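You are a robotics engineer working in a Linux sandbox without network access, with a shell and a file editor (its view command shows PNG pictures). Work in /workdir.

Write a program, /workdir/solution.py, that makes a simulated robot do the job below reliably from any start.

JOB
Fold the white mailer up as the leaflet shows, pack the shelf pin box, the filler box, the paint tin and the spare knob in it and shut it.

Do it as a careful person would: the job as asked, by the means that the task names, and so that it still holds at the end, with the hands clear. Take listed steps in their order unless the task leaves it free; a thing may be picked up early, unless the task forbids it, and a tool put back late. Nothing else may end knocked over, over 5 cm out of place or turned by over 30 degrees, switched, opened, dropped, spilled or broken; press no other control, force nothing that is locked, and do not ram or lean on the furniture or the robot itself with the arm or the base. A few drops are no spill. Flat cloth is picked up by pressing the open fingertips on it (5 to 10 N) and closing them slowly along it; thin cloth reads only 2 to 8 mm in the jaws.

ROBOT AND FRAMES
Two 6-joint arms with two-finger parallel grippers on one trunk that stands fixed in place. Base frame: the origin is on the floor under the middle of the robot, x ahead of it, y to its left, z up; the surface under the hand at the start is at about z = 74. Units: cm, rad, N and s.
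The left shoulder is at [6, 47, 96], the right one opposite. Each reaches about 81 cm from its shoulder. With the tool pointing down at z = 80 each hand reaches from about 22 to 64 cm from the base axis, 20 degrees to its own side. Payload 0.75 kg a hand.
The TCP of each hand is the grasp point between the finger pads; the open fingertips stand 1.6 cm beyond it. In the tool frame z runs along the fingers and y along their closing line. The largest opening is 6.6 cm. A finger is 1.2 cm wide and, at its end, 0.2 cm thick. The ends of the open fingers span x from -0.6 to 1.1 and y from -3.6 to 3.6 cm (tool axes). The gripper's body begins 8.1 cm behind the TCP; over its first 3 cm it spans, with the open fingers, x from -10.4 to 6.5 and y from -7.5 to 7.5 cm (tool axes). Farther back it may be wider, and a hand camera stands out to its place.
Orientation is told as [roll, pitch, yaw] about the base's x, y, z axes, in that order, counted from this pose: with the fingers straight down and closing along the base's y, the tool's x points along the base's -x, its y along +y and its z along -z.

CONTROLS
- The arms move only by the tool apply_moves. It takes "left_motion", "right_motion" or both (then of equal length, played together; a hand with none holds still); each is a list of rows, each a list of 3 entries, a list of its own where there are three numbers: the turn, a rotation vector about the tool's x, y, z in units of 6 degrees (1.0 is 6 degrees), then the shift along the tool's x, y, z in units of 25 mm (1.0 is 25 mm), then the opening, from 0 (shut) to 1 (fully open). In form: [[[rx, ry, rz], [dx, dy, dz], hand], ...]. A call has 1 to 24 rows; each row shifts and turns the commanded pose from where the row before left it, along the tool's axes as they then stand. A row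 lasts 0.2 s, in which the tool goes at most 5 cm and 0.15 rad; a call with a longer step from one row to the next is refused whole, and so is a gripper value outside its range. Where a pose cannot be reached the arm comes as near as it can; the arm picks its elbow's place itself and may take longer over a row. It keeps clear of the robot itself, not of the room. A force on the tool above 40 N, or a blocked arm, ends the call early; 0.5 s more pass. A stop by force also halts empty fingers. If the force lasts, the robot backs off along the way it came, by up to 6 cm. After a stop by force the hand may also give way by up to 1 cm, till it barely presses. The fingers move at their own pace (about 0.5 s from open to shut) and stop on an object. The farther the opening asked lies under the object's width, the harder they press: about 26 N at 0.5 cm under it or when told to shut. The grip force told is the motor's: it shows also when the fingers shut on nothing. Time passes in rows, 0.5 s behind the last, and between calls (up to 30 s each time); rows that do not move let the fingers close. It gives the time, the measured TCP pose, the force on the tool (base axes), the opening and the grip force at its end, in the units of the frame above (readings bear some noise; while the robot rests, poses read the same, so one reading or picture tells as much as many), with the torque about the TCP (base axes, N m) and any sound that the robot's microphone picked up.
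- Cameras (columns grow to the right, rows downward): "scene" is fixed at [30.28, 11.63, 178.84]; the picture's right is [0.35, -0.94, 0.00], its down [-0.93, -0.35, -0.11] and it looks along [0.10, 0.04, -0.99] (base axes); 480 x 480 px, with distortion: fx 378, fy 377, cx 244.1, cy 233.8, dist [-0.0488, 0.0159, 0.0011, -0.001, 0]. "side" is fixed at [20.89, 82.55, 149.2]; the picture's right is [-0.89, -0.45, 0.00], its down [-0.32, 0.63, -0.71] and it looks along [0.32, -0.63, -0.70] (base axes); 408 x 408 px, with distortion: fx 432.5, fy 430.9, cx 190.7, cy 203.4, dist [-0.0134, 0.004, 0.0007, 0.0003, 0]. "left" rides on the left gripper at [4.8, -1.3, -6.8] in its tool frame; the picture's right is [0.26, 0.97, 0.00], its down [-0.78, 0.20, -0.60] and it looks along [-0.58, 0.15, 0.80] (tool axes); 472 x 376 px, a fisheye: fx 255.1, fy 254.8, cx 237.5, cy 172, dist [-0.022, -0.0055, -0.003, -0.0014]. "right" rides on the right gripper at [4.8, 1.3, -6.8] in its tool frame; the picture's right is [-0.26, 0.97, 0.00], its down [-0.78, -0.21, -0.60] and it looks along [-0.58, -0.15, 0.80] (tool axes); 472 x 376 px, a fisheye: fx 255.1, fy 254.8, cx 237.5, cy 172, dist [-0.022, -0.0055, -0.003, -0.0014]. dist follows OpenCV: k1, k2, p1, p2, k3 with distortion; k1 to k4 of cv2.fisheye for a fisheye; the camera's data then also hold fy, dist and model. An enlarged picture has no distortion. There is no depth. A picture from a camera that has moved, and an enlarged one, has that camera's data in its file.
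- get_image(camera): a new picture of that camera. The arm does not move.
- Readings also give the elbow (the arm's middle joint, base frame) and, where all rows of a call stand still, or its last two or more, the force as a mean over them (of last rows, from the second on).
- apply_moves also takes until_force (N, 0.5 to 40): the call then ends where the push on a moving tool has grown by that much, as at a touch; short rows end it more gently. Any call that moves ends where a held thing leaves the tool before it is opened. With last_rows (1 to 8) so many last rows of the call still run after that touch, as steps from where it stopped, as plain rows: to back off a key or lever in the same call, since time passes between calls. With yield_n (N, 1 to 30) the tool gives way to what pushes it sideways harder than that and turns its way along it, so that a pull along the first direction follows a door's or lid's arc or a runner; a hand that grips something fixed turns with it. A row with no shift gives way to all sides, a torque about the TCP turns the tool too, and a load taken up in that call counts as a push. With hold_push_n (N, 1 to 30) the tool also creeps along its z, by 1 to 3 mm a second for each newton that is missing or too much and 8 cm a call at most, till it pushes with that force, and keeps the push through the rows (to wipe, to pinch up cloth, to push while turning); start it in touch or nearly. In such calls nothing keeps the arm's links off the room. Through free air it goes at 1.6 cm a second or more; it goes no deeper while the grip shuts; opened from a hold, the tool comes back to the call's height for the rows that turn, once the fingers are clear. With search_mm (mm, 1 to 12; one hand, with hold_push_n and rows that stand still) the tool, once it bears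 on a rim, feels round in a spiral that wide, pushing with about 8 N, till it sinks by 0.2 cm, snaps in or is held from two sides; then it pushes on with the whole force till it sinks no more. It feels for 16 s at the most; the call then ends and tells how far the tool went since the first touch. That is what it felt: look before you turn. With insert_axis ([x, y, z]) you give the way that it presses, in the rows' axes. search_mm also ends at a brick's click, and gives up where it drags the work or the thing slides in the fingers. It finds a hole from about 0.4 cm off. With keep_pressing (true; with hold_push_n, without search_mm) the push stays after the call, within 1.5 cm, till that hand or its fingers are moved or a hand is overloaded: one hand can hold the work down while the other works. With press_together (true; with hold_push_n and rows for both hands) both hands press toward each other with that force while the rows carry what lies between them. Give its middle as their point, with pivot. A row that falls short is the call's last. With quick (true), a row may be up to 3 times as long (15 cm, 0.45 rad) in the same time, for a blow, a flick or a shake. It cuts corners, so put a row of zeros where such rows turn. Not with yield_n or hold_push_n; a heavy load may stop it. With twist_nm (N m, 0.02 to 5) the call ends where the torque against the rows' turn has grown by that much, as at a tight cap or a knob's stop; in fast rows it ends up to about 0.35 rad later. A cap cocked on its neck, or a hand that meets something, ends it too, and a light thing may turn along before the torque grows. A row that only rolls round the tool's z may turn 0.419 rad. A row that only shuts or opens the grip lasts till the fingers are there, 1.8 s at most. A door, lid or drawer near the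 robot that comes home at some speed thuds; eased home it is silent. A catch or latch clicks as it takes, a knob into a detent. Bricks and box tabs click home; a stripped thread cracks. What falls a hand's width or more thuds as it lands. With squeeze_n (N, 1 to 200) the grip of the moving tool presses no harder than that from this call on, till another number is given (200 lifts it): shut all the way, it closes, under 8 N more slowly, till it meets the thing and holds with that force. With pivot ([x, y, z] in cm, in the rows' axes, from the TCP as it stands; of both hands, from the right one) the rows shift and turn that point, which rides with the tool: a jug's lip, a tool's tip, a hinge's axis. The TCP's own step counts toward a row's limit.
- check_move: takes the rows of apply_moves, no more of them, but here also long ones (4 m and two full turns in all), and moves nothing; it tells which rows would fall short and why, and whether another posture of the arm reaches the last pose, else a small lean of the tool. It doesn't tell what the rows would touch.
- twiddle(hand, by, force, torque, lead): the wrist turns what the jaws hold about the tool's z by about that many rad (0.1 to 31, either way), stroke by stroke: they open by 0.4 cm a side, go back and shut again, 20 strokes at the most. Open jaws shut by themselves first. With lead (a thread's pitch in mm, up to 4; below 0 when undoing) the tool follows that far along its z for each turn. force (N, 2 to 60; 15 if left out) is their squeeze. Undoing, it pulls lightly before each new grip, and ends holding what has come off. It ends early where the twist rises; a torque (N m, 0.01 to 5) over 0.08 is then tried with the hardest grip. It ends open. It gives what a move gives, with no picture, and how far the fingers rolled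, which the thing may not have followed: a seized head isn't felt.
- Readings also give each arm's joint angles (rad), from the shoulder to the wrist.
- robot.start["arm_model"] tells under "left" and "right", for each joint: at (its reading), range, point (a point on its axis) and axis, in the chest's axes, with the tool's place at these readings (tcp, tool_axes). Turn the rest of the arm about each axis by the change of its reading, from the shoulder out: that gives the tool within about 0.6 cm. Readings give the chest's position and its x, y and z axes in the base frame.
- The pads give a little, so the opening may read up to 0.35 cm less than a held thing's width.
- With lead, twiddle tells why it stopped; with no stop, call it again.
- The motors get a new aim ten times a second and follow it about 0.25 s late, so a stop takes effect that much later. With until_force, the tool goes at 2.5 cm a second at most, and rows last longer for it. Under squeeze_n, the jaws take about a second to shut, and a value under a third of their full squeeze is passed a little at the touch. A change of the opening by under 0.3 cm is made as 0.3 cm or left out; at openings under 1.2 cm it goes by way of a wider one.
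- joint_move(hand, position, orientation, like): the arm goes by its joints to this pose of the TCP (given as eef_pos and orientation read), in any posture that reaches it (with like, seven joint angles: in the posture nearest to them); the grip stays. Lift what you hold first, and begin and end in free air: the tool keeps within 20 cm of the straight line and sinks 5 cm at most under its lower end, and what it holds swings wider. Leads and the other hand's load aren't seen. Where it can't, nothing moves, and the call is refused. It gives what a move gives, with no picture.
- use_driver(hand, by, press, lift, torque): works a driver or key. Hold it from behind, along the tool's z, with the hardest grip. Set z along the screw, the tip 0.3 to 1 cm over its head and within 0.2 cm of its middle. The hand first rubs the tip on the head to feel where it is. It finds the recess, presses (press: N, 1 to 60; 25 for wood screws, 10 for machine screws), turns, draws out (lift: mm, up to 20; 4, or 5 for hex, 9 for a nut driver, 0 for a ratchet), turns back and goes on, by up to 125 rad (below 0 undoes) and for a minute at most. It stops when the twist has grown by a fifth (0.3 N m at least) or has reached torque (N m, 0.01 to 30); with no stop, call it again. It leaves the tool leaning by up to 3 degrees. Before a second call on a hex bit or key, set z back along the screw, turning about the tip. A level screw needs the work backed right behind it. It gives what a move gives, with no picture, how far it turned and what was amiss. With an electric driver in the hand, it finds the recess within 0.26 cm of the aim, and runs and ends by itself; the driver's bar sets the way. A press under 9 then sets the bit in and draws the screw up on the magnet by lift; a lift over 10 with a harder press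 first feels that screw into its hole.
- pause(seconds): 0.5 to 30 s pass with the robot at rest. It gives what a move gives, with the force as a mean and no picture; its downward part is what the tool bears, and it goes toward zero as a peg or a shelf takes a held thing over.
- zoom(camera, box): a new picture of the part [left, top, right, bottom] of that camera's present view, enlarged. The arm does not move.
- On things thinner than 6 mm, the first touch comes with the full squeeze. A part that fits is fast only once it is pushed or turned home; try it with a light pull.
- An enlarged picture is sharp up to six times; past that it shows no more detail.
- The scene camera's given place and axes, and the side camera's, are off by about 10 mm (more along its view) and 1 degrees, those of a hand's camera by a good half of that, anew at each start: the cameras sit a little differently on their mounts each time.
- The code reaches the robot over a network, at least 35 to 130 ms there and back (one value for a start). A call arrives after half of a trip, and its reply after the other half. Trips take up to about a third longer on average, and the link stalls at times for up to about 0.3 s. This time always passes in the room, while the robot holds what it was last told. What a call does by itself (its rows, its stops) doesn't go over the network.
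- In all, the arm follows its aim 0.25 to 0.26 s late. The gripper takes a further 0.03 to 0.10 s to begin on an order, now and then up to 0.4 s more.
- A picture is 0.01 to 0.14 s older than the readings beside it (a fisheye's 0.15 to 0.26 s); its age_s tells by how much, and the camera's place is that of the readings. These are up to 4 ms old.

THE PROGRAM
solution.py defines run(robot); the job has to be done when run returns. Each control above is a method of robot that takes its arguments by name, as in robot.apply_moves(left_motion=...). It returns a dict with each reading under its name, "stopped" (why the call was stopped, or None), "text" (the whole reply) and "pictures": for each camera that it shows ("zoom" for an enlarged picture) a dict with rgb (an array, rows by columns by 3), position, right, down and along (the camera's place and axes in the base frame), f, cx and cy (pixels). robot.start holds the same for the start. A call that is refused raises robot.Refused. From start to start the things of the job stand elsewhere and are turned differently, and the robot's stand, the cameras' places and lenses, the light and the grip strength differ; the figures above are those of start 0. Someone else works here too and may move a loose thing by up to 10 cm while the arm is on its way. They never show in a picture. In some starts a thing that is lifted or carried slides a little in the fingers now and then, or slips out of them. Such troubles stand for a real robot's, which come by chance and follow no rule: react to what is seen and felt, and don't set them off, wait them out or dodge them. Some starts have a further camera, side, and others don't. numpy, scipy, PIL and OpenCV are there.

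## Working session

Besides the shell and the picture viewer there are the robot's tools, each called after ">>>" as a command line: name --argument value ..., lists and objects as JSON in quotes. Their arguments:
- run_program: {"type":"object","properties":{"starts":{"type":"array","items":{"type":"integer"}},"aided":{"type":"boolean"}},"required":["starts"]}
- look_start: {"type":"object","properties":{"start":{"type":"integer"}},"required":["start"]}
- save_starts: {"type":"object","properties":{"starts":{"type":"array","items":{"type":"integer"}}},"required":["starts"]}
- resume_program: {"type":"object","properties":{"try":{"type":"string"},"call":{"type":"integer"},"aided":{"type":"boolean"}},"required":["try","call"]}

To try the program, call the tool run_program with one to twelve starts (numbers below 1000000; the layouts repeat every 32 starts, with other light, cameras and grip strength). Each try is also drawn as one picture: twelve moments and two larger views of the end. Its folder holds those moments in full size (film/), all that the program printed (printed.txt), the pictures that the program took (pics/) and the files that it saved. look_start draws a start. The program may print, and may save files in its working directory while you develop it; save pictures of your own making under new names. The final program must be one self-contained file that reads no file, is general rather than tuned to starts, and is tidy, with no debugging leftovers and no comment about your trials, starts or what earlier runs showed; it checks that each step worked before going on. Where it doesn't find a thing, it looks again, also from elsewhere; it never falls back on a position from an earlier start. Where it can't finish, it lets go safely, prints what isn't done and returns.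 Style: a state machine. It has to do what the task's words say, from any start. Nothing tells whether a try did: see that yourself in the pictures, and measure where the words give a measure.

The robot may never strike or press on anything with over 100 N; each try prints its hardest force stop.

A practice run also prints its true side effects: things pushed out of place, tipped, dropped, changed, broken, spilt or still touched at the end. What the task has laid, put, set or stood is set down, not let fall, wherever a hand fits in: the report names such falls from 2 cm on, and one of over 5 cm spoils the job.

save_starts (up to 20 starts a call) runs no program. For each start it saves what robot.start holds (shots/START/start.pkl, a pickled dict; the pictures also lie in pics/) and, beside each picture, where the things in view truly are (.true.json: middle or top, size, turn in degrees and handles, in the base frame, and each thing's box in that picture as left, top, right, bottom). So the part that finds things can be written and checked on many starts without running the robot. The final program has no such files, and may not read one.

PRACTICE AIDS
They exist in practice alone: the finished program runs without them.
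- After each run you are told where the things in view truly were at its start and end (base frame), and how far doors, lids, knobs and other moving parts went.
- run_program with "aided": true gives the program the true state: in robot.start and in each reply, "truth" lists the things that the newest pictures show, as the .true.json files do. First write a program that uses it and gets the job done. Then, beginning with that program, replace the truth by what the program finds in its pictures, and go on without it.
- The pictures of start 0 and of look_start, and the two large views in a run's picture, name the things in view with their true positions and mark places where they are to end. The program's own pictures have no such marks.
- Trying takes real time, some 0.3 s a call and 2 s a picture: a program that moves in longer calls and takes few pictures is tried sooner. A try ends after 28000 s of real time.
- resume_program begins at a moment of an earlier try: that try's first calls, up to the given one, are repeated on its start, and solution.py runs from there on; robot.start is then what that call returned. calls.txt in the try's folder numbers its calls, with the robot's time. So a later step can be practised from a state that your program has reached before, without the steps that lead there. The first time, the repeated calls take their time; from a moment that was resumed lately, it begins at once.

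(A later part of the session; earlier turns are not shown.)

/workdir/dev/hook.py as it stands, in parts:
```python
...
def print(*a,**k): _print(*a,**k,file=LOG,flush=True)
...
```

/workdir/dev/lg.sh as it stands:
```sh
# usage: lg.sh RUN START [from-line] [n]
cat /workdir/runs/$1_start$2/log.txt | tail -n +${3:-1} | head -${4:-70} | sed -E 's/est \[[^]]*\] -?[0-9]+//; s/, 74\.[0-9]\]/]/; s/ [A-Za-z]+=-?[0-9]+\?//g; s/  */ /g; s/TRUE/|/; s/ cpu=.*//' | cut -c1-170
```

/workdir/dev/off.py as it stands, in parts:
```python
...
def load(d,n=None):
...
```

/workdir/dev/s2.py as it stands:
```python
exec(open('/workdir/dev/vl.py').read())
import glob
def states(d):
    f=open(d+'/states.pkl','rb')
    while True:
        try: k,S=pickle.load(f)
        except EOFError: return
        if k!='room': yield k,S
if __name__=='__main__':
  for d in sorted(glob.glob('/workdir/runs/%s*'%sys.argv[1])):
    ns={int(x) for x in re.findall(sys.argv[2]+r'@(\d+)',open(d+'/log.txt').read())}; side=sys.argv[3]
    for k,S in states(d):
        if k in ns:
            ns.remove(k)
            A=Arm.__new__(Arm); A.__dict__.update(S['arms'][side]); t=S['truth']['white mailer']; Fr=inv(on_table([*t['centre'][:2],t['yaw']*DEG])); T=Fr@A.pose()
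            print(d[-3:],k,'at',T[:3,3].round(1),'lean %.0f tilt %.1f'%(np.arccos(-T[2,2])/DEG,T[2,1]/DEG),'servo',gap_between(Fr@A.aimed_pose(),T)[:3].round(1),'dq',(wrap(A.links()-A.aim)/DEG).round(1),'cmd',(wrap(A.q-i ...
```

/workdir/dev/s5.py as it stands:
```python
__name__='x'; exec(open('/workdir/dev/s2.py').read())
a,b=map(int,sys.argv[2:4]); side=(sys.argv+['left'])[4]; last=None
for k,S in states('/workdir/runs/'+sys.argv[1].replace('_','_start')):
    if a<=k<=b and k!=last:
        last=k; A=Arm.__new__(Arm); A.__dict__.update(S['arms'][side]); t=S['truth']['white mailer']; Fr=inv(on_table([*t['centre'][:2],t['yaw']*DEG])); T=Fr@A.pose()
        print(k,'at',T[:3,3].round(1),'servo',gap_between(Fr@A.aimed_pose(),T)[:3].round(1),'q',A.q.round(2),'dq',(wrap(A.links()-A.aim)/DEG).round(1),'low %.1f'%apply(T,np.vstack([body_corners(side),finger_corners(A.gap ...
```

View /workdir/tmp/pk.png

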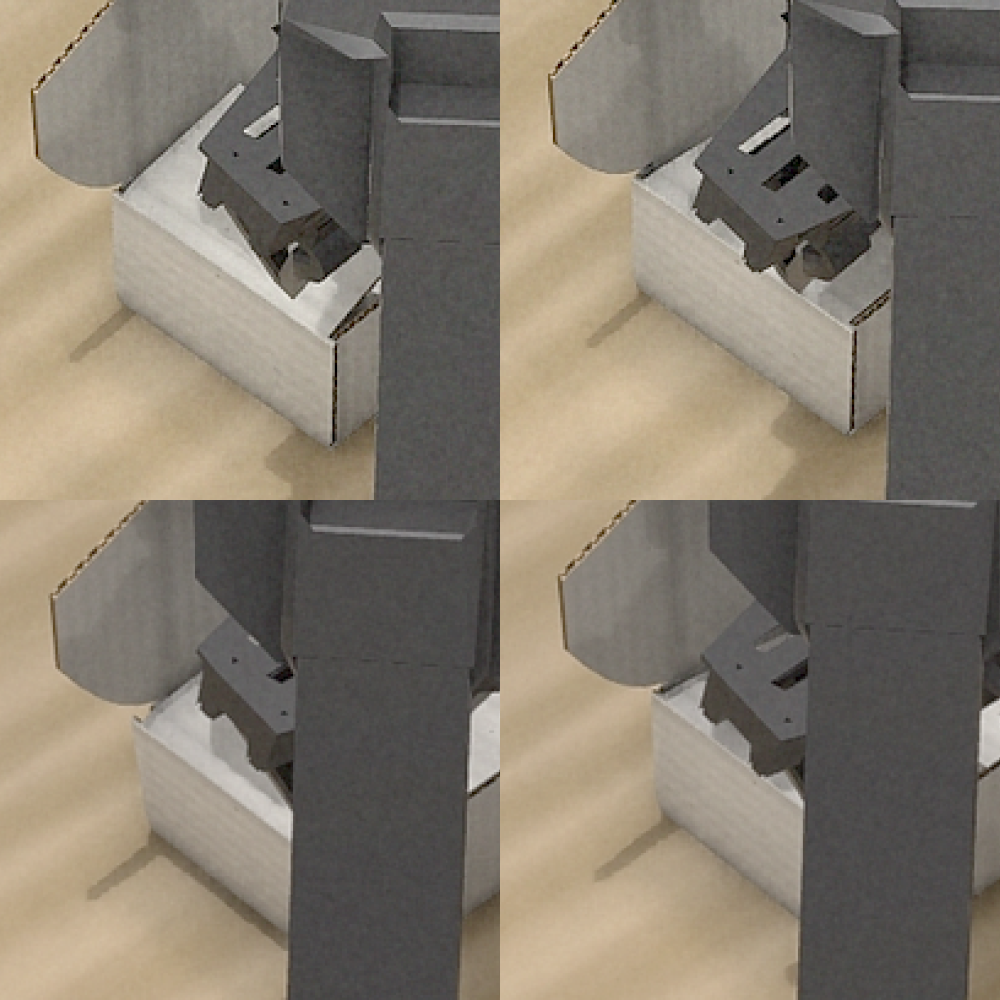

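```bash
cd /workdir && n=$(grep -n "^  roll" runs/064_start1/log.txt | head -1 | cut -d: -f1); sh dev/lg.sh 064 1 $((n-5)) 24; echo; n=$(grep -n "^  roll" runs/064_start9/log.txt | sed -n 4p | cut -d: -f1); sh dev/lg.sh 064 9 $n 44 | cut -c1-140
```

```text
 held@344 gap 6.55 Fz 22 | [36.1, 18.3] 80 F=85 B=67 feL=96 beL=93 oL=22
 look346l 0.76/153 oL=25~7 | [36.1, 18.3] 80 F=85 B=67 feL=96 beL=93 oL=22
 look349l 0.72/129 | [36.1, 18.3] 80 F=91 B=76 feL=95 beL=92 oL=21
 look352l 0.74/130 oL=24~7 | [36.1, 18.4] 80 F=89 B=85 feL=95 beL=93 oL=20
 look356l 0.73/124 oL=24~7 | [36.1, 18.3] 80 F=91 B=87 feL=95 beL=93 oL=19
 roll 81/7/7@360 gap 0.00 Fz -3 | [36.1, 18.3] 80 B=87 feL=94 beL=93 oL=19 feR=91 oR=84 tR=6 iR=5
 roll 90/78/13@362 gap 5.15 Fz 5 | [36.1, 18.3] 80 B=87 feL=94 beL=93 oL=19 feR=91 beR=90 oR=83 tR=87 iR=11
 roll 90/90/74@364 gap 2.56 Fz 6 | [36.1, 18.3] 80 F=91 feL=94 beL=92 oL=19 feR=91 beR=91 oR=90 tR=99 iR=54
 low@366 gap 3.28 Fz 4 | [36.1, 18.2] 80 F=91 feL=95 beL=93 oL=19 feR=90 beR=90 oR=90 tR=97 iR=59
 squeezed@369 gap 0.83 Fz -5 | [36.1, 18.2] 80 B=91 feL=95 beL=92 oL=19 feR=90 beR=90 oR=90 tR=69 iR=111
 pushed@372 gap 0.94 Fz 15 | [36.1, 18.2] 80 B=91 feL=94 beL=92 oL=19 feR=90 beR=90 oR=90 tR=70 iR=110
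 low@374 gap 3.47 Fz 2 | [36.0, 18.1] 80 F=92 feL=95 beL=92 oL=19 feR=90 beR=90 oR=90 tR=70 iR=109
 squeezed@377 gap 0.85 Fz -0 | [36.1, 18.1] 80 B=91 feL=95 beL=92 oL=19 feR=90 beR=90 oR=90 tR=70 iR=110
 pushed@380 gap 0.94 Fz 22 | [36.1, 18.1] 80 B=91 feL=95 beL=92 oL=19 feR=90 beR=90 oR=90 tR=70 iR=110
 low@382 gap 3.42 Fz 6 | [36.1, 18.1] 80 F=91 feL=96 beL=92 oL=19 feR=89 beR=89 oR=88 tR=70 iR=87
 squeezed@385 gap 0.85 Fz -4 | [36.1, 18.0] 80 B=90 feL=97 beL=93 oL=19 feR=90 beR=90 oR=90 tR=69 iR=111
 pushed@388 gap 0.92 Fz 27 | [36.1, 18.0] 80 B=89 feL=97 beL=93 oL=19 feR=90 beR=90 oR=90 tR=69 iR=111
 look396l 0.77/217 iR=60~10 | [36.0, 18.0] 80 F=83 B=81 feR=89 beR=90 oR=52 tR=54 iR=64
 look399l 0.74/206 | [36.0, 18.0] 80 F=83 B=81 feR=89 beR=90 oR=52 tR=54 iR=64
 look402l 0.66/143 | [36.0, 18.0] 80 F=83 feL=90 feR=89 beR=90 oR=52 tR=54 iR=64
 look405l 0.72/124 tR=49~10 iR=68~10 | [36.0, 18.0] 80 F=83 B=81 feL=90 feR=89 tR=54 iR=64
STATE close_sides t=736 n=405
 look408l 0.74/106 tR=49~10 iR=54~10 | [36.0, 18.0] 80 F=83 B=81 feR=89 beR=90 oR=52 tR=54 iR=64
 look411r 0.66/160 tR=57~10 iR=60~10 | [36.0, 18.0] 80 feL=90 beL=87 oL=20 feR=89 tR=54 iR=64

 roll 81/7/7@385 gap 0.00 Fz 3 | [42.9, 7.2] 80 feR=91 oR=85 tR=6 iR=5
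 roll 90/78/13@387 gap 5.18 Fz 4 | [42.9, 7.1] 80 feR=91 beR=90 oR=85 tR=85 iR=12
 roll 90/90/74@389 gap 2.51 Fz 6 | [42.9, 7.1] 80 feR=90 beR=90 oR=90 tR=99 iR=52
 low@391 gap 3.43 Fz 5 | [42.9, 7.1] 80 feR=90 beR=90 oR=90 tR=99 iR=54
 TEXT 392 stopped in row 7 (left hand): the held thing left the tool; the commanded pose is now the measured one
 SOUND 393 heard: click, click
 squeezed@396 gap 0.86 Fz 0 | [43.0, 6.9] 79 tilt 1 feR=90 beR=90 oR=90 tR=82 iR=99
 pushed@399 gap 0.89 Fz 19 | [43.0, 6.9] 79 feR=90 beR=90 oR=90 tR=82 iR=99
 low@401 gap 3.40 Fz 1 | [43.0, 6.9] 79 tilt 1 feR=90 beR=90 oR=90 tR=82 iR=97
 squeezed@404 gap 0.89 Fz -0 | [43.1, 6.7] 79 feR=90 beR=90 oR=90 tR=83 iR=97
 pushed@407 gap 0.89 Fz 18 | [43.1, 6.7] 79 feR=90 beR=90 oR=90 tR=83 iR=97
 low@409 gap 3.40 Fz 3 | [43.1, 6.7] 79 feR=90 beR=90 oR=90 tR=83 iR=96
 squeezed@412 gap 0.89 Fz -1 | [43.1, 6.6] 78 feR=90 beR=90 oR=90 tR=84 iR=96
 pushed@415 gap 0.92 Fz 19 | [43.1, 6.6] 78 feR=90 beR=90 oR=90 tR=84 iR=96
 look427l 0.58/77 oR=96~1 | [45.8, 2.6] 84 feR=90 beR=90 oR=90 tR=84 iR=95
 look430l FAIL 0.45/90 oR=96~1 | [45.8, 2.6] 84 feR=90 beR=90 oR=90 tR=84 iR=95
 look433l 0.58/157 oR=96~1 tR=-4~10 iR=-4~10 | [45.8, 2.6] 84 feR=90 beR=90 oR=90 tR=84 iR=95
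 look436l 0.65/191 feR=179~2 oR=96~1 tR=-4~10 iR=-4~10 | [45.8, 2.6] 84 feR=90 beR=90 oR=90 tR=84 iR=95
STATE close_sides t=831 n=436
 look440l 0.65/81 feR=179~2 oR=96~1 tR=44~10 iR=-4~13 | [45.8, 2.6] 84 feR=90 beR=90 oR=90 tR=84 iR=95
 look443r 0.59/88 feR=179~30 | [45.8, 2.6] 84 feR=90 tR=84
 held@458 gap 4.19 Fz 25 | [45.7, 2.6] 85
 look460l 0.68/64 | [45.7, 2.6] 85
 roll 90/34/7@463 gap 0.69 Fz 1 | [45.7, 2.6] 85 feR=90 oR=90 tR=84 iR=95
 roll 90/88/15@465 gap 5.05 Fz 0 | [45.7, 2.6] 85 feR=90 beR=90 oR=90 tR=84 iR=95
 roll 90/90/74@467 gap 2.67 Fz 2 | [45.7, 2.6] 85 feR=90 beR=90 oR=90 tR=85 iR=95
 low@469 gap 3.30 Fz 3 | [45.7, 2.6] 85 feR=90 beR=90 oR=90 tR=85 iR=95
 squeezed@472 gap 0.82 Fz -0 | [45.7, 2.6] 85 feR=90 beR=90 oR=90 tR=85 iR=96
 pushed@475 gap 0.92 Fz 12 | [45.7, 2.6] 85 feR=90 beR=90 oR=90 tR=85 iR=96
 low@477 gap 3.46 Fz 3 | [45.7, 2.6] 85 feR=90 beR=90 oR=90 tR=85 iR=95
 squeezed@480 gap 0.86 Fz 0 | [45.7, 2.6] 85 feR=90 beR=90 oR=90 tR=86 iR=95
 pushed@483 gap 0.86 Fz 20 | [45.7, 2.6] 85 feR=90 beR=90 oR=90 tR=86 iR=95
 TEXT 484 stopped in row 2 (left hand): the force on the tool passed its limit at 40 N (the readings are from after the stop); the commanded
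Trouble while closing the sides: stopped in row 2 (left hand): the force on the tool passed its limit at 40 N (the readings are from after t
 at play < follow < trace < trace < click < roll < close_sides Trouble
 trouble@485 gap 1.16 Fz 2 | [45.7, 2.6] 85 feR=90 beR=90 oR=90 tR=86 iR=95
STATE close_sides t=917 n=485
 look496l 0.67/134 iR=99~18 | [45.8, 2.5] 96 feR=90 beR=90 oR=90 tR=86 iR=94
 look499l 0.71/144 feR=183~5 tR=82~13 iR=97~18 | [45.8, 2.5] 96 feR=90 beR=90 oR=90 tR=86 iR=94
 look502l 0.71/155 iR=98~18 | [45.8, 2.5] 96 feR=90 beR=90 oR=90 tR=86 iR=94
 look505l 0.78/129 feR=182~5 tR=81~13 iR=98~18 | [45.8, 2.5] 96 feR=90 beR=90 oR=90 tR=86 iR=94
STATE close_sides t=982 n=505
STATE pack_things t=982 n=505
 items509r | paint e0.16 [ 0.7 0.3 -0.1] | spare e0.18 [ 0.7 0.7 -0.1] | filler e0.12 [ 0.8 0.7 -0.1] | pin e0.18 [ 0.6 0.6 -0.2]
```

```bash
cd /workdir && sed -n '/^ *415 /,/^ *427 /p' runs/064_start9/calls.txt | tr '\n' ';'; echo; sed -n '/^ *388 /,/^ *400 /p' runs/064_start4/calls.txt | tr '\n' ';'; echo; grep -n "FLANK" src/10_kin.py; export OMP_NUM_THREADS=1; python dev/s5.py 064_9 380 427 right;  python dev/s5.py 064_4 378 400 right; sh dev/lg.sh 064 10 $(grep -n SOUND runs/064_start10/log.txt | tail -1 | cut -d: -f1) 5;  sh dev/lg.sh 064 10 $(($(grep -n "FAIL" runs/064_start10/log.txt | head -1 | cut -d: -f1)-8)) 12; sh dev/lg.sh 064 15 $(($(grep -n "FAIL" runs/064_start15/log.txt | head -1 | cut -d: -f1)-6)) 9
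```

```text
415 784.6 s get_image;416 785.9 s apply_moves;417 787.2 s apply_moves;418 788.4 s apply_moves;419 792.7 s joint_move;420 795.4 s apply_moves;421 796.6 s joint_move;422 799.0 s apply_moves;423 800.2 s joint_move;424 801.2 s apply_moves;425 802.9 s apply_moves;426 804.0 s pause;427 804.0 s get_image;
388 737.6 s zoom;389 738.9 s apply_moves;390 739.7 s joint_move;391 741.2 s apply_moves;392 742.2 s apply_moves;393 746.6 s joint_move;394 748.5 s apply_moves;395 749.5 s apply_moves;396 750.8 s joint_move;397 753.5 s apply_moves;398 755.7 s apply_moves;399 756.8 s pause;400 757.0 s get_image;
124:FLANK = np.array([1.14, 0, -3.2])    # where the fingers' sides lie on an edge
381 at [-4.8 -1.5  5.7] servo [ 0.1 -0.3  0.5] q [ 0.65  0.92  1.27  1.24  0.94 -1.91] dq [-0.  -0.1 -1.3 -2.   0.4  2. ] low 5.0 [-7. -4. 24.]
385 at [-4.8 -1.5  5.7] servo [ 0.1 -0.3  0.5] q [ 0.65  0.92  1.27  1.24  0.94 -1.91] dq [-0.  -0.1 -1.3 -2.   0.4  2. ] low 5.0 [-7. -4. 24.]
387 at [-4.7 -1.4  5.7] servo [ 0.1 -0.3  0.5] q [ 0.65  0.92  1.27  1.24  0.94 -1.91] dq [-0.  -0.1 -1.3 -2.   0.4  2. ] low 5.0 [-7. -4. 24.]
389 at [-4.7 -1.4  5.7] servo [ 0.1 -0.3  0.5] q [ 0.65  0.92  1.27  1.24  0.94 -1.91] dq [-0.  -0.1 -1.3 -2.   0.4  2. ] low 5.0 [-7. -4. 24.]
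391 at [-4.7 -1.4  5.7] servo [ 0.1 -0.3  0.5] q [ 0.65  0.92  1.27  1.24  0.94 -1.91] dq [-0.  -0.1 -1.3 -2.   0.4  2. ] low 5.0 [-7. -4. 24.]
396 at [-4.6 -1.4  5.7] servo [ 0.1 -0.3  0.4] q [ 0.65  0.92  1.28  1.24  0.93 -1.92] dq [-0.  -0.3 -0.9 -1.9  0.2  1.8] low 5.0 [ 4.  6. 13.]
399 at [-4.6 -1.4  5.7] servo [ 0.1 -0.3  0.4] q [ 0.65  0.92  1.28  1.24  0.93 -1.92] dq [-0.  -0.3 -0.9 -1.9  0.2  1.8] low 5.0 [ 4.  6. 13.]
401 at [-4.6 -1.4  5.7] servo [ 0.1 -0.3  0.4] q [ 0.65  0.92  1.28  1.24  0.93 -1.92] dq [-0.  -0.3 -0.9 -1.9  0.2  1.8] low 5.0 [ 4.  6. 13.]
404 at [-4.5 -1.3  5.7] servo [ 0.1 -0.3  0.4] q [ 0.65  0.92  1.28  1.24  0.93 -1.92] dq [-0.  -0.3 -0.9 -1.9  0.2  1.8] low 5.0 [ 4.  6. 13.]
407 at [-4.5 -1.3  5.7] servo [ 0.1 -0.3  0.4] q [ 0.65  0.92  1.28  1.24  0.93 -1.92] dq [-0.  -0.3 -0.9 -1.9  0.2  1.8] low 5.0 [ 4.  6. 13.]
409 at [-4.5 -1.3  5.7] servo [ 0.1 -0.3  0.4] q [ 0.65  0.92  1.28  1.24  0.93 -1.92] dq [-0.  -0.3 -0.9 -1.9  0.2  1.8] low 5.0 [ 4.  6. 13.]
412 at [-4.3 -1.3  5.7] servo [ 0.1 -0.3  0.4] q [ 0.65  0.92  1.28  1.24  0.93 -1.92] dq [-0.  -0.3 -0.9 -1.9  0.2  1.8] low 5.0 [ 4.  6. 13.]
415 at [-4.3 -1.3  5.7] servo [ 0.1 -0.3  0.4] q [ 0.65  0.92  1.28  1.24  0.93 -1.92] dq [-0.  -0.3 -0.9 -1.9  0.2  1.8] low 5.0 [ 4.  6. 13.]
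427 at [-43.8   4.1  30.9] servo [ 0.2 -0.1  0.4] q [ 0.21 -0.3   1.9  -0.03  1.33 -0.01] dq [ 0.4 -0.2 -0.5 -0.2  0.   0.4] low 30.8 [5. 2. 3.]
378 at [ 5.4 -0.2  5.8] servo [0.2 0.3 0.4] q [ 0.88  0.7   1.77  2.43  0.42 -2.81] dq [-0.2 -0.7  0.2  0.1 -0.5 -1.2] low 4.8 [ 5.  5. 14.]
380 at [ 5.4 -0.2  5.9] servo [0.2 0.3 0.4] q [ 0.88  0.7   1.77  2.43  0.42 -2.81] dq [-0.2 -0.7  0.2  0.1 -0.5 -1.2] low 4.8 [ 5.  5. 14.]
384 at [ 5.3 -0.1  5.9] servo [0.2 0.3 0.4] q [ 0.88  0.7   1.77  2.43  0.42 -2.81] dq [-0.2 -0.7  0.2  0.1 -0.5 -1.2] low 4.8 [ 5.  5. 14.]
386 at [ 5.2 -0.1  5.9] servo [0.2 0.3 0.4] q [ 0.88  0.7   1.77  2.43  0.42 -2.81] dq [-0.2 -0.7  0.2  0.1 -0.5 -1.2] low 4.8 [ 5.  5. 14.]
388 at [ 5.1 -0.2  5.8] servo [0.2 0.2 0.4] q [ 0.88  0.7   1.78  2.43  0.42 -2.82] dq [-0.1 -0.7  0.3  0.3 -0.6 -1.6] low 4.8 [ 0.  1. -0.]
400 at [43.4 -7.  30.8] servo [0.1 0.2 0.3] q [ 0.21 -0.31  1.89 -0.04  1.31 -0.04] dq [-0.1 -0.2 -0.2 -0.2 -0.3 -0. ] low 30.7 [-1.  1. -3.]
 SOUND 407 heard: click, click
 pushed@408 gap 0.94 Fz 10 | [38.6, 11.2] 90 feR=90 beR=90 oR=90 tR=80 iR=101
 look420l FAIL 0.08/15 L=-0~0 | [48.8, 4.6, 80.3] 107 tilt 98 L=7
 look423l FAIL 0.13/18 L=-0~0 | [48.8, 4.6, 80.3] 107 tilt 98 L=7
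 look426l FAIL 0.12/23 L=-0~0 | [48.8, 4.6, 80.3] 107 tilt 98 L=7
 roll 77/7/7@394 gap 0.00 Fz 2 | [38.6, 11.3] 90 feR=89 oR=79 tR=6 iR=5
 roll 90/73/13@396 gap 4.61 Fz 3 | [38.6, 11.2] 90 feR=89 beR=90 oR=87 tR=78 iR=12
 roll 90/90/74@398 gap 2.52 Fz 5 | [38.6, 11.2] 90 feR=90 beR=90 oR=90 tR=99 iR=55
 low@400 gap 3.28 Fz 5 | [38.6, 11.2] 90 feR=90 beR=90 oR=90 tR=99 iR=56
 TEXT 401 stopped in row 7 (left hand): the held thing left the tool; the commanded pose is now the measured one
 squeezed@405 gap 0.83 Fz -2 | [38.6, 11.2] 90 tilt 1 feR=90 beR=90 oR=90 tR=70 iR=110
 SOUND 407 heard: click, click
 pushed@408 gap 0.94 Fz 10 | [38.6, 11.2] 90 feR=90 beR=90 oR=90 tR=80 iR=101
 look420l FAIL 0.08/15 L=-0~0 | [48.8, 4.6, 80.3] 107 tilt 98 L=7
 look423l FAIL 0.13/18 L=-0~0 | [48.8, 4.6, 80.3] 107 tilt 98 L=7
 look426l FAIL 0.12/23 L=-0~0 | [48.8, 4.6, 80.3] 107 tilt 98 L=7
 look429l FAIL 0.08/10 | [48.8, 4.6, 80.3] 107 tilt 98
 roll 90/90/74@358 gap 2.68 Fz 6 | [45.8, 5.8] -79 feL=90 beL=90 oL=90 tL=99 iL=53
 low@360 gap 3.32 Fz 7 | [45.8, 5.8] -79 feL=90 beL=90 oL=90 tL=99 iL=54
 TEXT 361 stopped in row 7 (left hand): the held thing left the tool; the commanded pose is now the measured one
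 squeezed@365 gap 0.84 Fz -6 | [45.8, 5.7] -79 tilt 1 feL=90 beL=90 oL=90 tL=79 iL=101
 SOUND 367 heard: click, click
 pushed@368 gap 0.88 Fz 19 | [45.7, 5.7] -79 feL=90 beL=90 oL=90 tL=80 iL=100
 look380l FAIL 0.05/12 | [55.2, 0.0] -75 
 look383l 0.73/172 | [55.2, 0.0] -75 
STATE close_sides t=730 n=383
```

```bash
cd /workdir && python - <<'E'
import pickle,glob,re
st=pickle.load(open('shots/0/start.pkl','rb'))
for s in('left','right'):
    m=st['arm_model'][s]; print(s,[(j['axis'],j['range']) for j in (m['joints'] if 'joints' in m else m)] if 'joints' in m else m)
for d in sorted(glob.glob('runs/06[234]_start*')):
    o=''
    for l in open(d+'/log.txt'):
        m=re.match(r'  (low|squeezed|pushed)@\d+ gap (\S+) Fz (\S+).*',l)
        if l.startswith('  roll 90/90'): o+=' |'
        if m and m[1]!='low': t=re.findall(r' t[LR]=(\d+)',l); o+=' %s%s(%s)'%(m[1][0],t[-1] if t else '',m[3])
        if 'SOUND' in l and 'click' in l: o+=' C%d'%l.count('click')
    print(d[5:],o)
E
```

```text
left {'at': [0.51993, 0.34139, 0.0, 1.39836, 0.00105, 1.42611, 0.51801], 'range': [[-3.05433, 3.05433], [-1.81514, 1.22173], [0.0, 0.0], [0.03491, 3.10669], [-3.05433, 3.05433], [-1.8326, 2.19911], [-3.05433, 3.05433]], 'point': [[6.0, 47.0, -4.8], [6.0, 47.0, 0.0], [6.0, 47.0, 0.0], [19.59, 39.22, 26.27], [36.7, 29.43, 22.91], [45.25, 24.53, 21.23], [45.03, 24.65, 10.76]], 'axis': [[0.0, 0.0, -1.0], [0.4968, 0.8679, 0.0], [0.0, 0.0, 0.0], [0.4968, 0.8679, 0.0], [-0.8555, 0.4897, 0.1682], [0.4966, 0.868, -0.001], [0.0216, -0.0113, 0.9997]], 'slides': [False, False, False, False, False, False, False], 'tcp': [44.83, 24.76, 1.26], 'tool_axes': [[-0.9998, 0.0007, 0.0208], [0.001, 0.9999, 0.0112], [-0.0208, 0.0113, -0.9997]]}
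right {'at': [1.06884, 0.3817, 0.0, 1.02084, 0.00105, 1.76331, 1.06133], 'range': [[-3.05433, 3.05433], [-1.81514, 1.22173], [0.0, 0.0], [0.03491, 3.10669], [-3.05433, 3.05433], [-1.8326, 2.19911], [-3.05433, 3.05433]], 'point': [[6.0, -47.0, -4.81], [6.0, -47.0, 0.0], [6.0, -47.0, 0.0], [14.04, -32.36, 25.62], [23.52, -15.07, 28.97], [28.26, -6.43, 30.64], [28.13, -6.65, 20.17]], 'axis': [[0.0, 0.0, 1.0], [-0.8767, 0.4811, 0.0], [0.0, 0.0, 0.0], [-0.8767, 0.4811, 0.0], [0.4743, 0.8643, 0.1674], [-0.8768, 0.4809, 0.0011], [-0.0127, -0.0208, -0.9997]], 'slides': [False, False, False, False, False, False, False], 'tcp': [28.02, -6.84, 10.68], 'tool_axes': [[-0.9999, -0.0069, 0.012], [-0.0071, 0.9998, -0.0207], [-0.0119, -0.0208, -0.9997]]}
062_start21 
063_start0  | C2 s80(-1) | s86(-0) p86(32) s87(2) p87(31) s87(2) p87(37)
063_start1  | s78(-4) C2 p80(21) | s81(-0) p81(18) s82(0) p82(26) | s83(0) p83(10) s85(-0) p85(18) s90(0) p91(23) | | | | s89(2) p89(18) s88(-4) p88(20) s88(-3) p88(21)
063_start11  | s79(-4) C2 p80(9) | s81(0) p81(16) s82(0) p85(23) s87(-0) p90(26) | s94(1) C2 p94(25)
063_start14  | s70(-4) C2 p80(11) | s70(-3) C2 p80(31)
063_start21  | s70(-0) C2 p80(10) | s81(3) p81(18) | s82(0) p82(17) s82(-0) p83(23) | s86(1) p86(19)
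063_start3  | C2 s80(-0) | s86(1) p86(20) s87(0) p87(26) s87(-5) p87(23) | |
063_start5  | s72(-4) C2 p80(12) | s71(-3) C2 p80(24)
063_start8  | C2 s81(-4) | s84(0) p84(15) s84(-1) p84(23) s92(-1) p92(24) | s92(5) p92(15) s91(-6) p91(18) s91(-4) p91(23) | | s91(4) p90(11) s90(-4) p90(18) s90(-5) p90(18) | | s90(5) p90(11) s90(2) p90(16) s90(2) p90(22)
064_start1  | s69(-5) p70(15) s70(-0) p70(22) s69(-4) p69(27)
064_start10  | C2 s80(1) | s70(-2) C2 p80(10)
064_start12  | s74(-1) p78(31) C2 s81(1) | C2 s80(-7)
064_start13  | C2 s81(-2) | s73(-1) C2 p80(29)
064_start15  | s70(-4) C2 p80(12) | s79(-6) C2 p80(19)
064_start16  | C2 s82(0) p82(22) s83(-0) p83(21) s84(0) p84(12) | | s72(0) C2 p80(17)
064_start17 
064_start2  | C2 s80(-9) | s74(-0) p75(22) C2 s81(0)
064_start4  | C2 s82(1) p82(14) s83(-1) p83(11) s84(-1) p84(14) | | C2 s83(0)
064_start6  | s71(-3) C2 p80(9) | s71(-0) C2 p80(26)
064_start7  | s76(-1) p77(36) s78(-0) p79(29) C2 s80(0) | s75(-4) C2 p80(10)
064_start9  | s76(2) C2 p81(26) | C2 s82(0) p82(19) s83(-0) p83(18) s84(-1) p84(19) | s85(-0) p85(12) s86(0) p86(20)
```

```bash
cd /workdir && sh dev/lg.sh 064 17 $(($(grep -n "STATE close_sides" runs/064_start17/log.txt | head -1 | cut -d: -f1)-14)) 36 | cut -c1-190; echo ==12; sh dev/lg.sh 064 12 $(($(grep -n "^Trouble" runs/064_start12/log.txt | head -1 | cut -d: -f1)-9)) 46 | cut -c1-150
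```

```text
 look251l 0.78/51 | [41.0, 18.6] 93 F=72 B=71 feL=3 feR=90 beR=87
 look259l 0.74/70 | [42.0, 21.8] -120 F=70 B=71 feL=3 feR=90 beR=87
 stroke back ear L {'beL': 88, 'B': 67} w-1 m0.18
 look267r 0.75/151 | [42.0, 21.8] -120 feR=90 beR=87
 held@275 gap 6.61 Fz 16 | [42.0, 22.0] -120 feR=90 beR=87
 look277l 0.80/19 | [42.0, 22.0] -120 feR=90 beR=87
 peak@280 gap 0.00 Fz 3 | [42.0, 22.0] -120 B=68 feL=3 beL=148
 look287l 0.75/230 | [42.0, 22.0] -120 F=70 B=68 feL=3 feR=90 beR=87
STATE turn_ears t=489 n=287
 stroke front ear L {'feL': 88, 'F': 65} w1 m0.27
 look291l 0.77/83 | [42.0, 22.0] -120 feL=3 feR=90 beR=87
 peak@294 gap 0.00 Fz 1 | [42.0, 22.0] -120 F=71 feL=157 beL=86 feR=90 beR=87
 look298l 0.74/234 | [42.0, 22.0] -120 F=71 feL=92 feR=90 beR=87
STATE turn_ears t=516 n=298
STATE close_sides t=516 n=298
 stroke front {'oL': 23, 'F': 84} w1 m0.44
 look303l 0.72/162 | [41.9, 21.8] -120 F=71 B=68 feL=92 beL=86 feR=90 beR=87
 TEXT 304 stopped in row 5 (left hand): the force on the tool passed its limit at 42 N (the readings are from after the stop); the commanded pose is now the measured one
Trouble while closing the sides: stopped in row 5 (left hand): the force on the tool passed its limit at 42 N (the readings are from after the stop); the commanded pose i
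 at play < follow < trace < trace < pinch < bend < close_sides Trouble
 trouble@305 gap 4.29 Fz -4 | [42.8, 20.1] -128 F=65 B=70 feL=92 beL=86 feR=90 beR=87
STATE close_sides t=527 n=305
 look311l 0.77/250 | [42.8, 20.1] -128 F=65 B=70 feL=92 beL=86 feR=90
 stroke front {'oL': 23, 'F': 84} w1 m0.41
 look314l 0.77/75 | [42.8, 20.1] -128 F=65 B=70 feL=92 beL=86 feR=90 beR=87
Trouble while closing the sides: the card is not between the fingers
 at pinch < bend < close_sides < step Trouble
 trouble@317 gap 0.00 Fz 3 | [42.7, 20.2] -128 F=65 B=70 feL=92 beL=86 feR=90 beR=87
STATE close_sides t=546 n=317
 look323l 0.75/247 | [42.4, 20.5] -127 F=65 B=70 feL=92 beL=86 feR=90 beR=87
 stroke front {'oL': 23, 'F': 84} w1 m0.52
 look326l 0.70/82 | [42.4, 20.5] -127 F=65 B=70 feL=92 beL=86 feR=90 beR=87
Trouble while closing the sides: the card is not between the fingers
 at pinch < bend < close_sides < step Trouble
 trouble@329 gap 0.00 Fz 2 | [42.1, 20.8] -127 F=65 B=70 feL=92 beL=86 feR=90 beR=87
STATE close_sides t=566 n=329
==12
STATE turn_ears t=410 n=229
drag by front to [ 42. 28. -120.]
 stroke front {} w1 m0.40
 look236l 0.75/52 | [38.1, 19.9] 90 F=74 B=71 feL=7 feR=90 beR=87
 look244l 0.69/54 | [42.4, 27.6] -121 F=73 B=70 feL=7 feR=89 beR=87
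 stroke back ear L {'beL': 88, 'B': 67} w-1 m0.19
 look252r 0.76/150 | [42.4, 27.6] -121 feR=89 beR=87
 held@257 gap 6.59 Fz 20 | [42.3, 27.9] -120 feR=89 beR=87
 look259l FAIL 0.65/10 | [42.3, 27.9] -120 feR=89 beR=87
Trouble while turning the ears in: the mailer is not where it was expected
 at look < reach < reach_ < sweep < turn_ears < step Unseen
 trouble@260 gap 0.00 Fz 4 | [42.3, 27.9] -120 feR=89 beR=87
STATE turn_ears t=469 n=260
 look272l 0.72/242 | [42.3, 27.7] -120 F=73 B=70 feL=7
 stroke back ear L {'beL': 88, 'B': 67} w-1 m0.21
Trouble while turning the ears in: no free way for the left hand
 at travel < reach < reach_ < sweep < turn_ears < step Trouble
 trouble@273 gap 6.59 Fz 0 | [42.3, 27.7] -120 F=73 B=70 feL=7
STATE turn_ears t=493 n=273
 look279l 0.71/240 | [42.3, 27.7] -120 F=73 B=70 feL=7
 stroke back ear L {'beL': 88, 'B': 67} w-1 m0.20
Trouble while turning the ears in: no free way for the left hand
 at travel < reach < reach_ < sweep < turn_ears < step Trouble
 trouble@280 gap 6.59 Fz -1 | [42.3, 27.7] -120 F=73 B=70 feL=7
STATE turn_ears t=502 n=280
 look288l 0.67/275 | [42.3, 27.7] -120 F=73 B=70 feL=7 feR=89 beR=87
 stroke back ear L {'beL': 88, 'B': 66} w-1 m0.20
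 look295r 0.80/153 | [42.3, 27.7] -120 feR=89 beR=87
 held@298 gap 6.59 Fz 22 | [42.3, 27.9] -120 feL=7 feR=89 beR=87
 look300l FAIL 0.57/11 | [42.3, 27.9] -120 feL=7 feR=89 beR=87
Trouble while turning the ears in: the mailer is not where it was expected
 at look < reach < reach_ < sweep < turn_ears < step Unseen
 trouble@301 gap 0.00 Fz 4 | [42.3, 27.9] -120 feL=7 feR=89 beR=87
STATE turn_ears t=534 n=301
 look313l 0.68/281 | [42.3, 27.8] -120 F=73 B=70 feL=7 feR=89 beR=87
 stroke back ear L {'beL': 88, 'B': 66} w-1 m0.20
 look320r 0.80/162 | [42.3, 27.8] -120 feR=89 beR=87
 held@323 gap 6.59 Fz 21 | [42.3, 27.9] -120 feR=89 beR=87
 look325l FAIL 0.75/10 | [42.3, 27.9] -120 feR=89 beR=87
 peak@328 gap 0.00 Fz 3 | [42.4, 27.9] -120 B=67 feL=7 beL=150 beR=87
 look335l 0.74/211 | [42.4, 27.9] -120 F=73 B=67 feR=89 beR=87
STATE turn_ears t=601 n=335
 stroke front ear L {'feL': 88, 'F': 68} w1 m0.19
 look339l 0.76/86 | [42.4, 27.9] -120 F=73 feL=7 feR=89 beR=87
 peak@342 gap 0.00 Fz -0 | [42.4, 27.9] -120 F=72 B=67 feL=153 beL=88 feR=89 beR=87
 look346l 0.69/234 | [42.4, 27.9] -120 feL=90 beL=88 feR=89 beR=87
```

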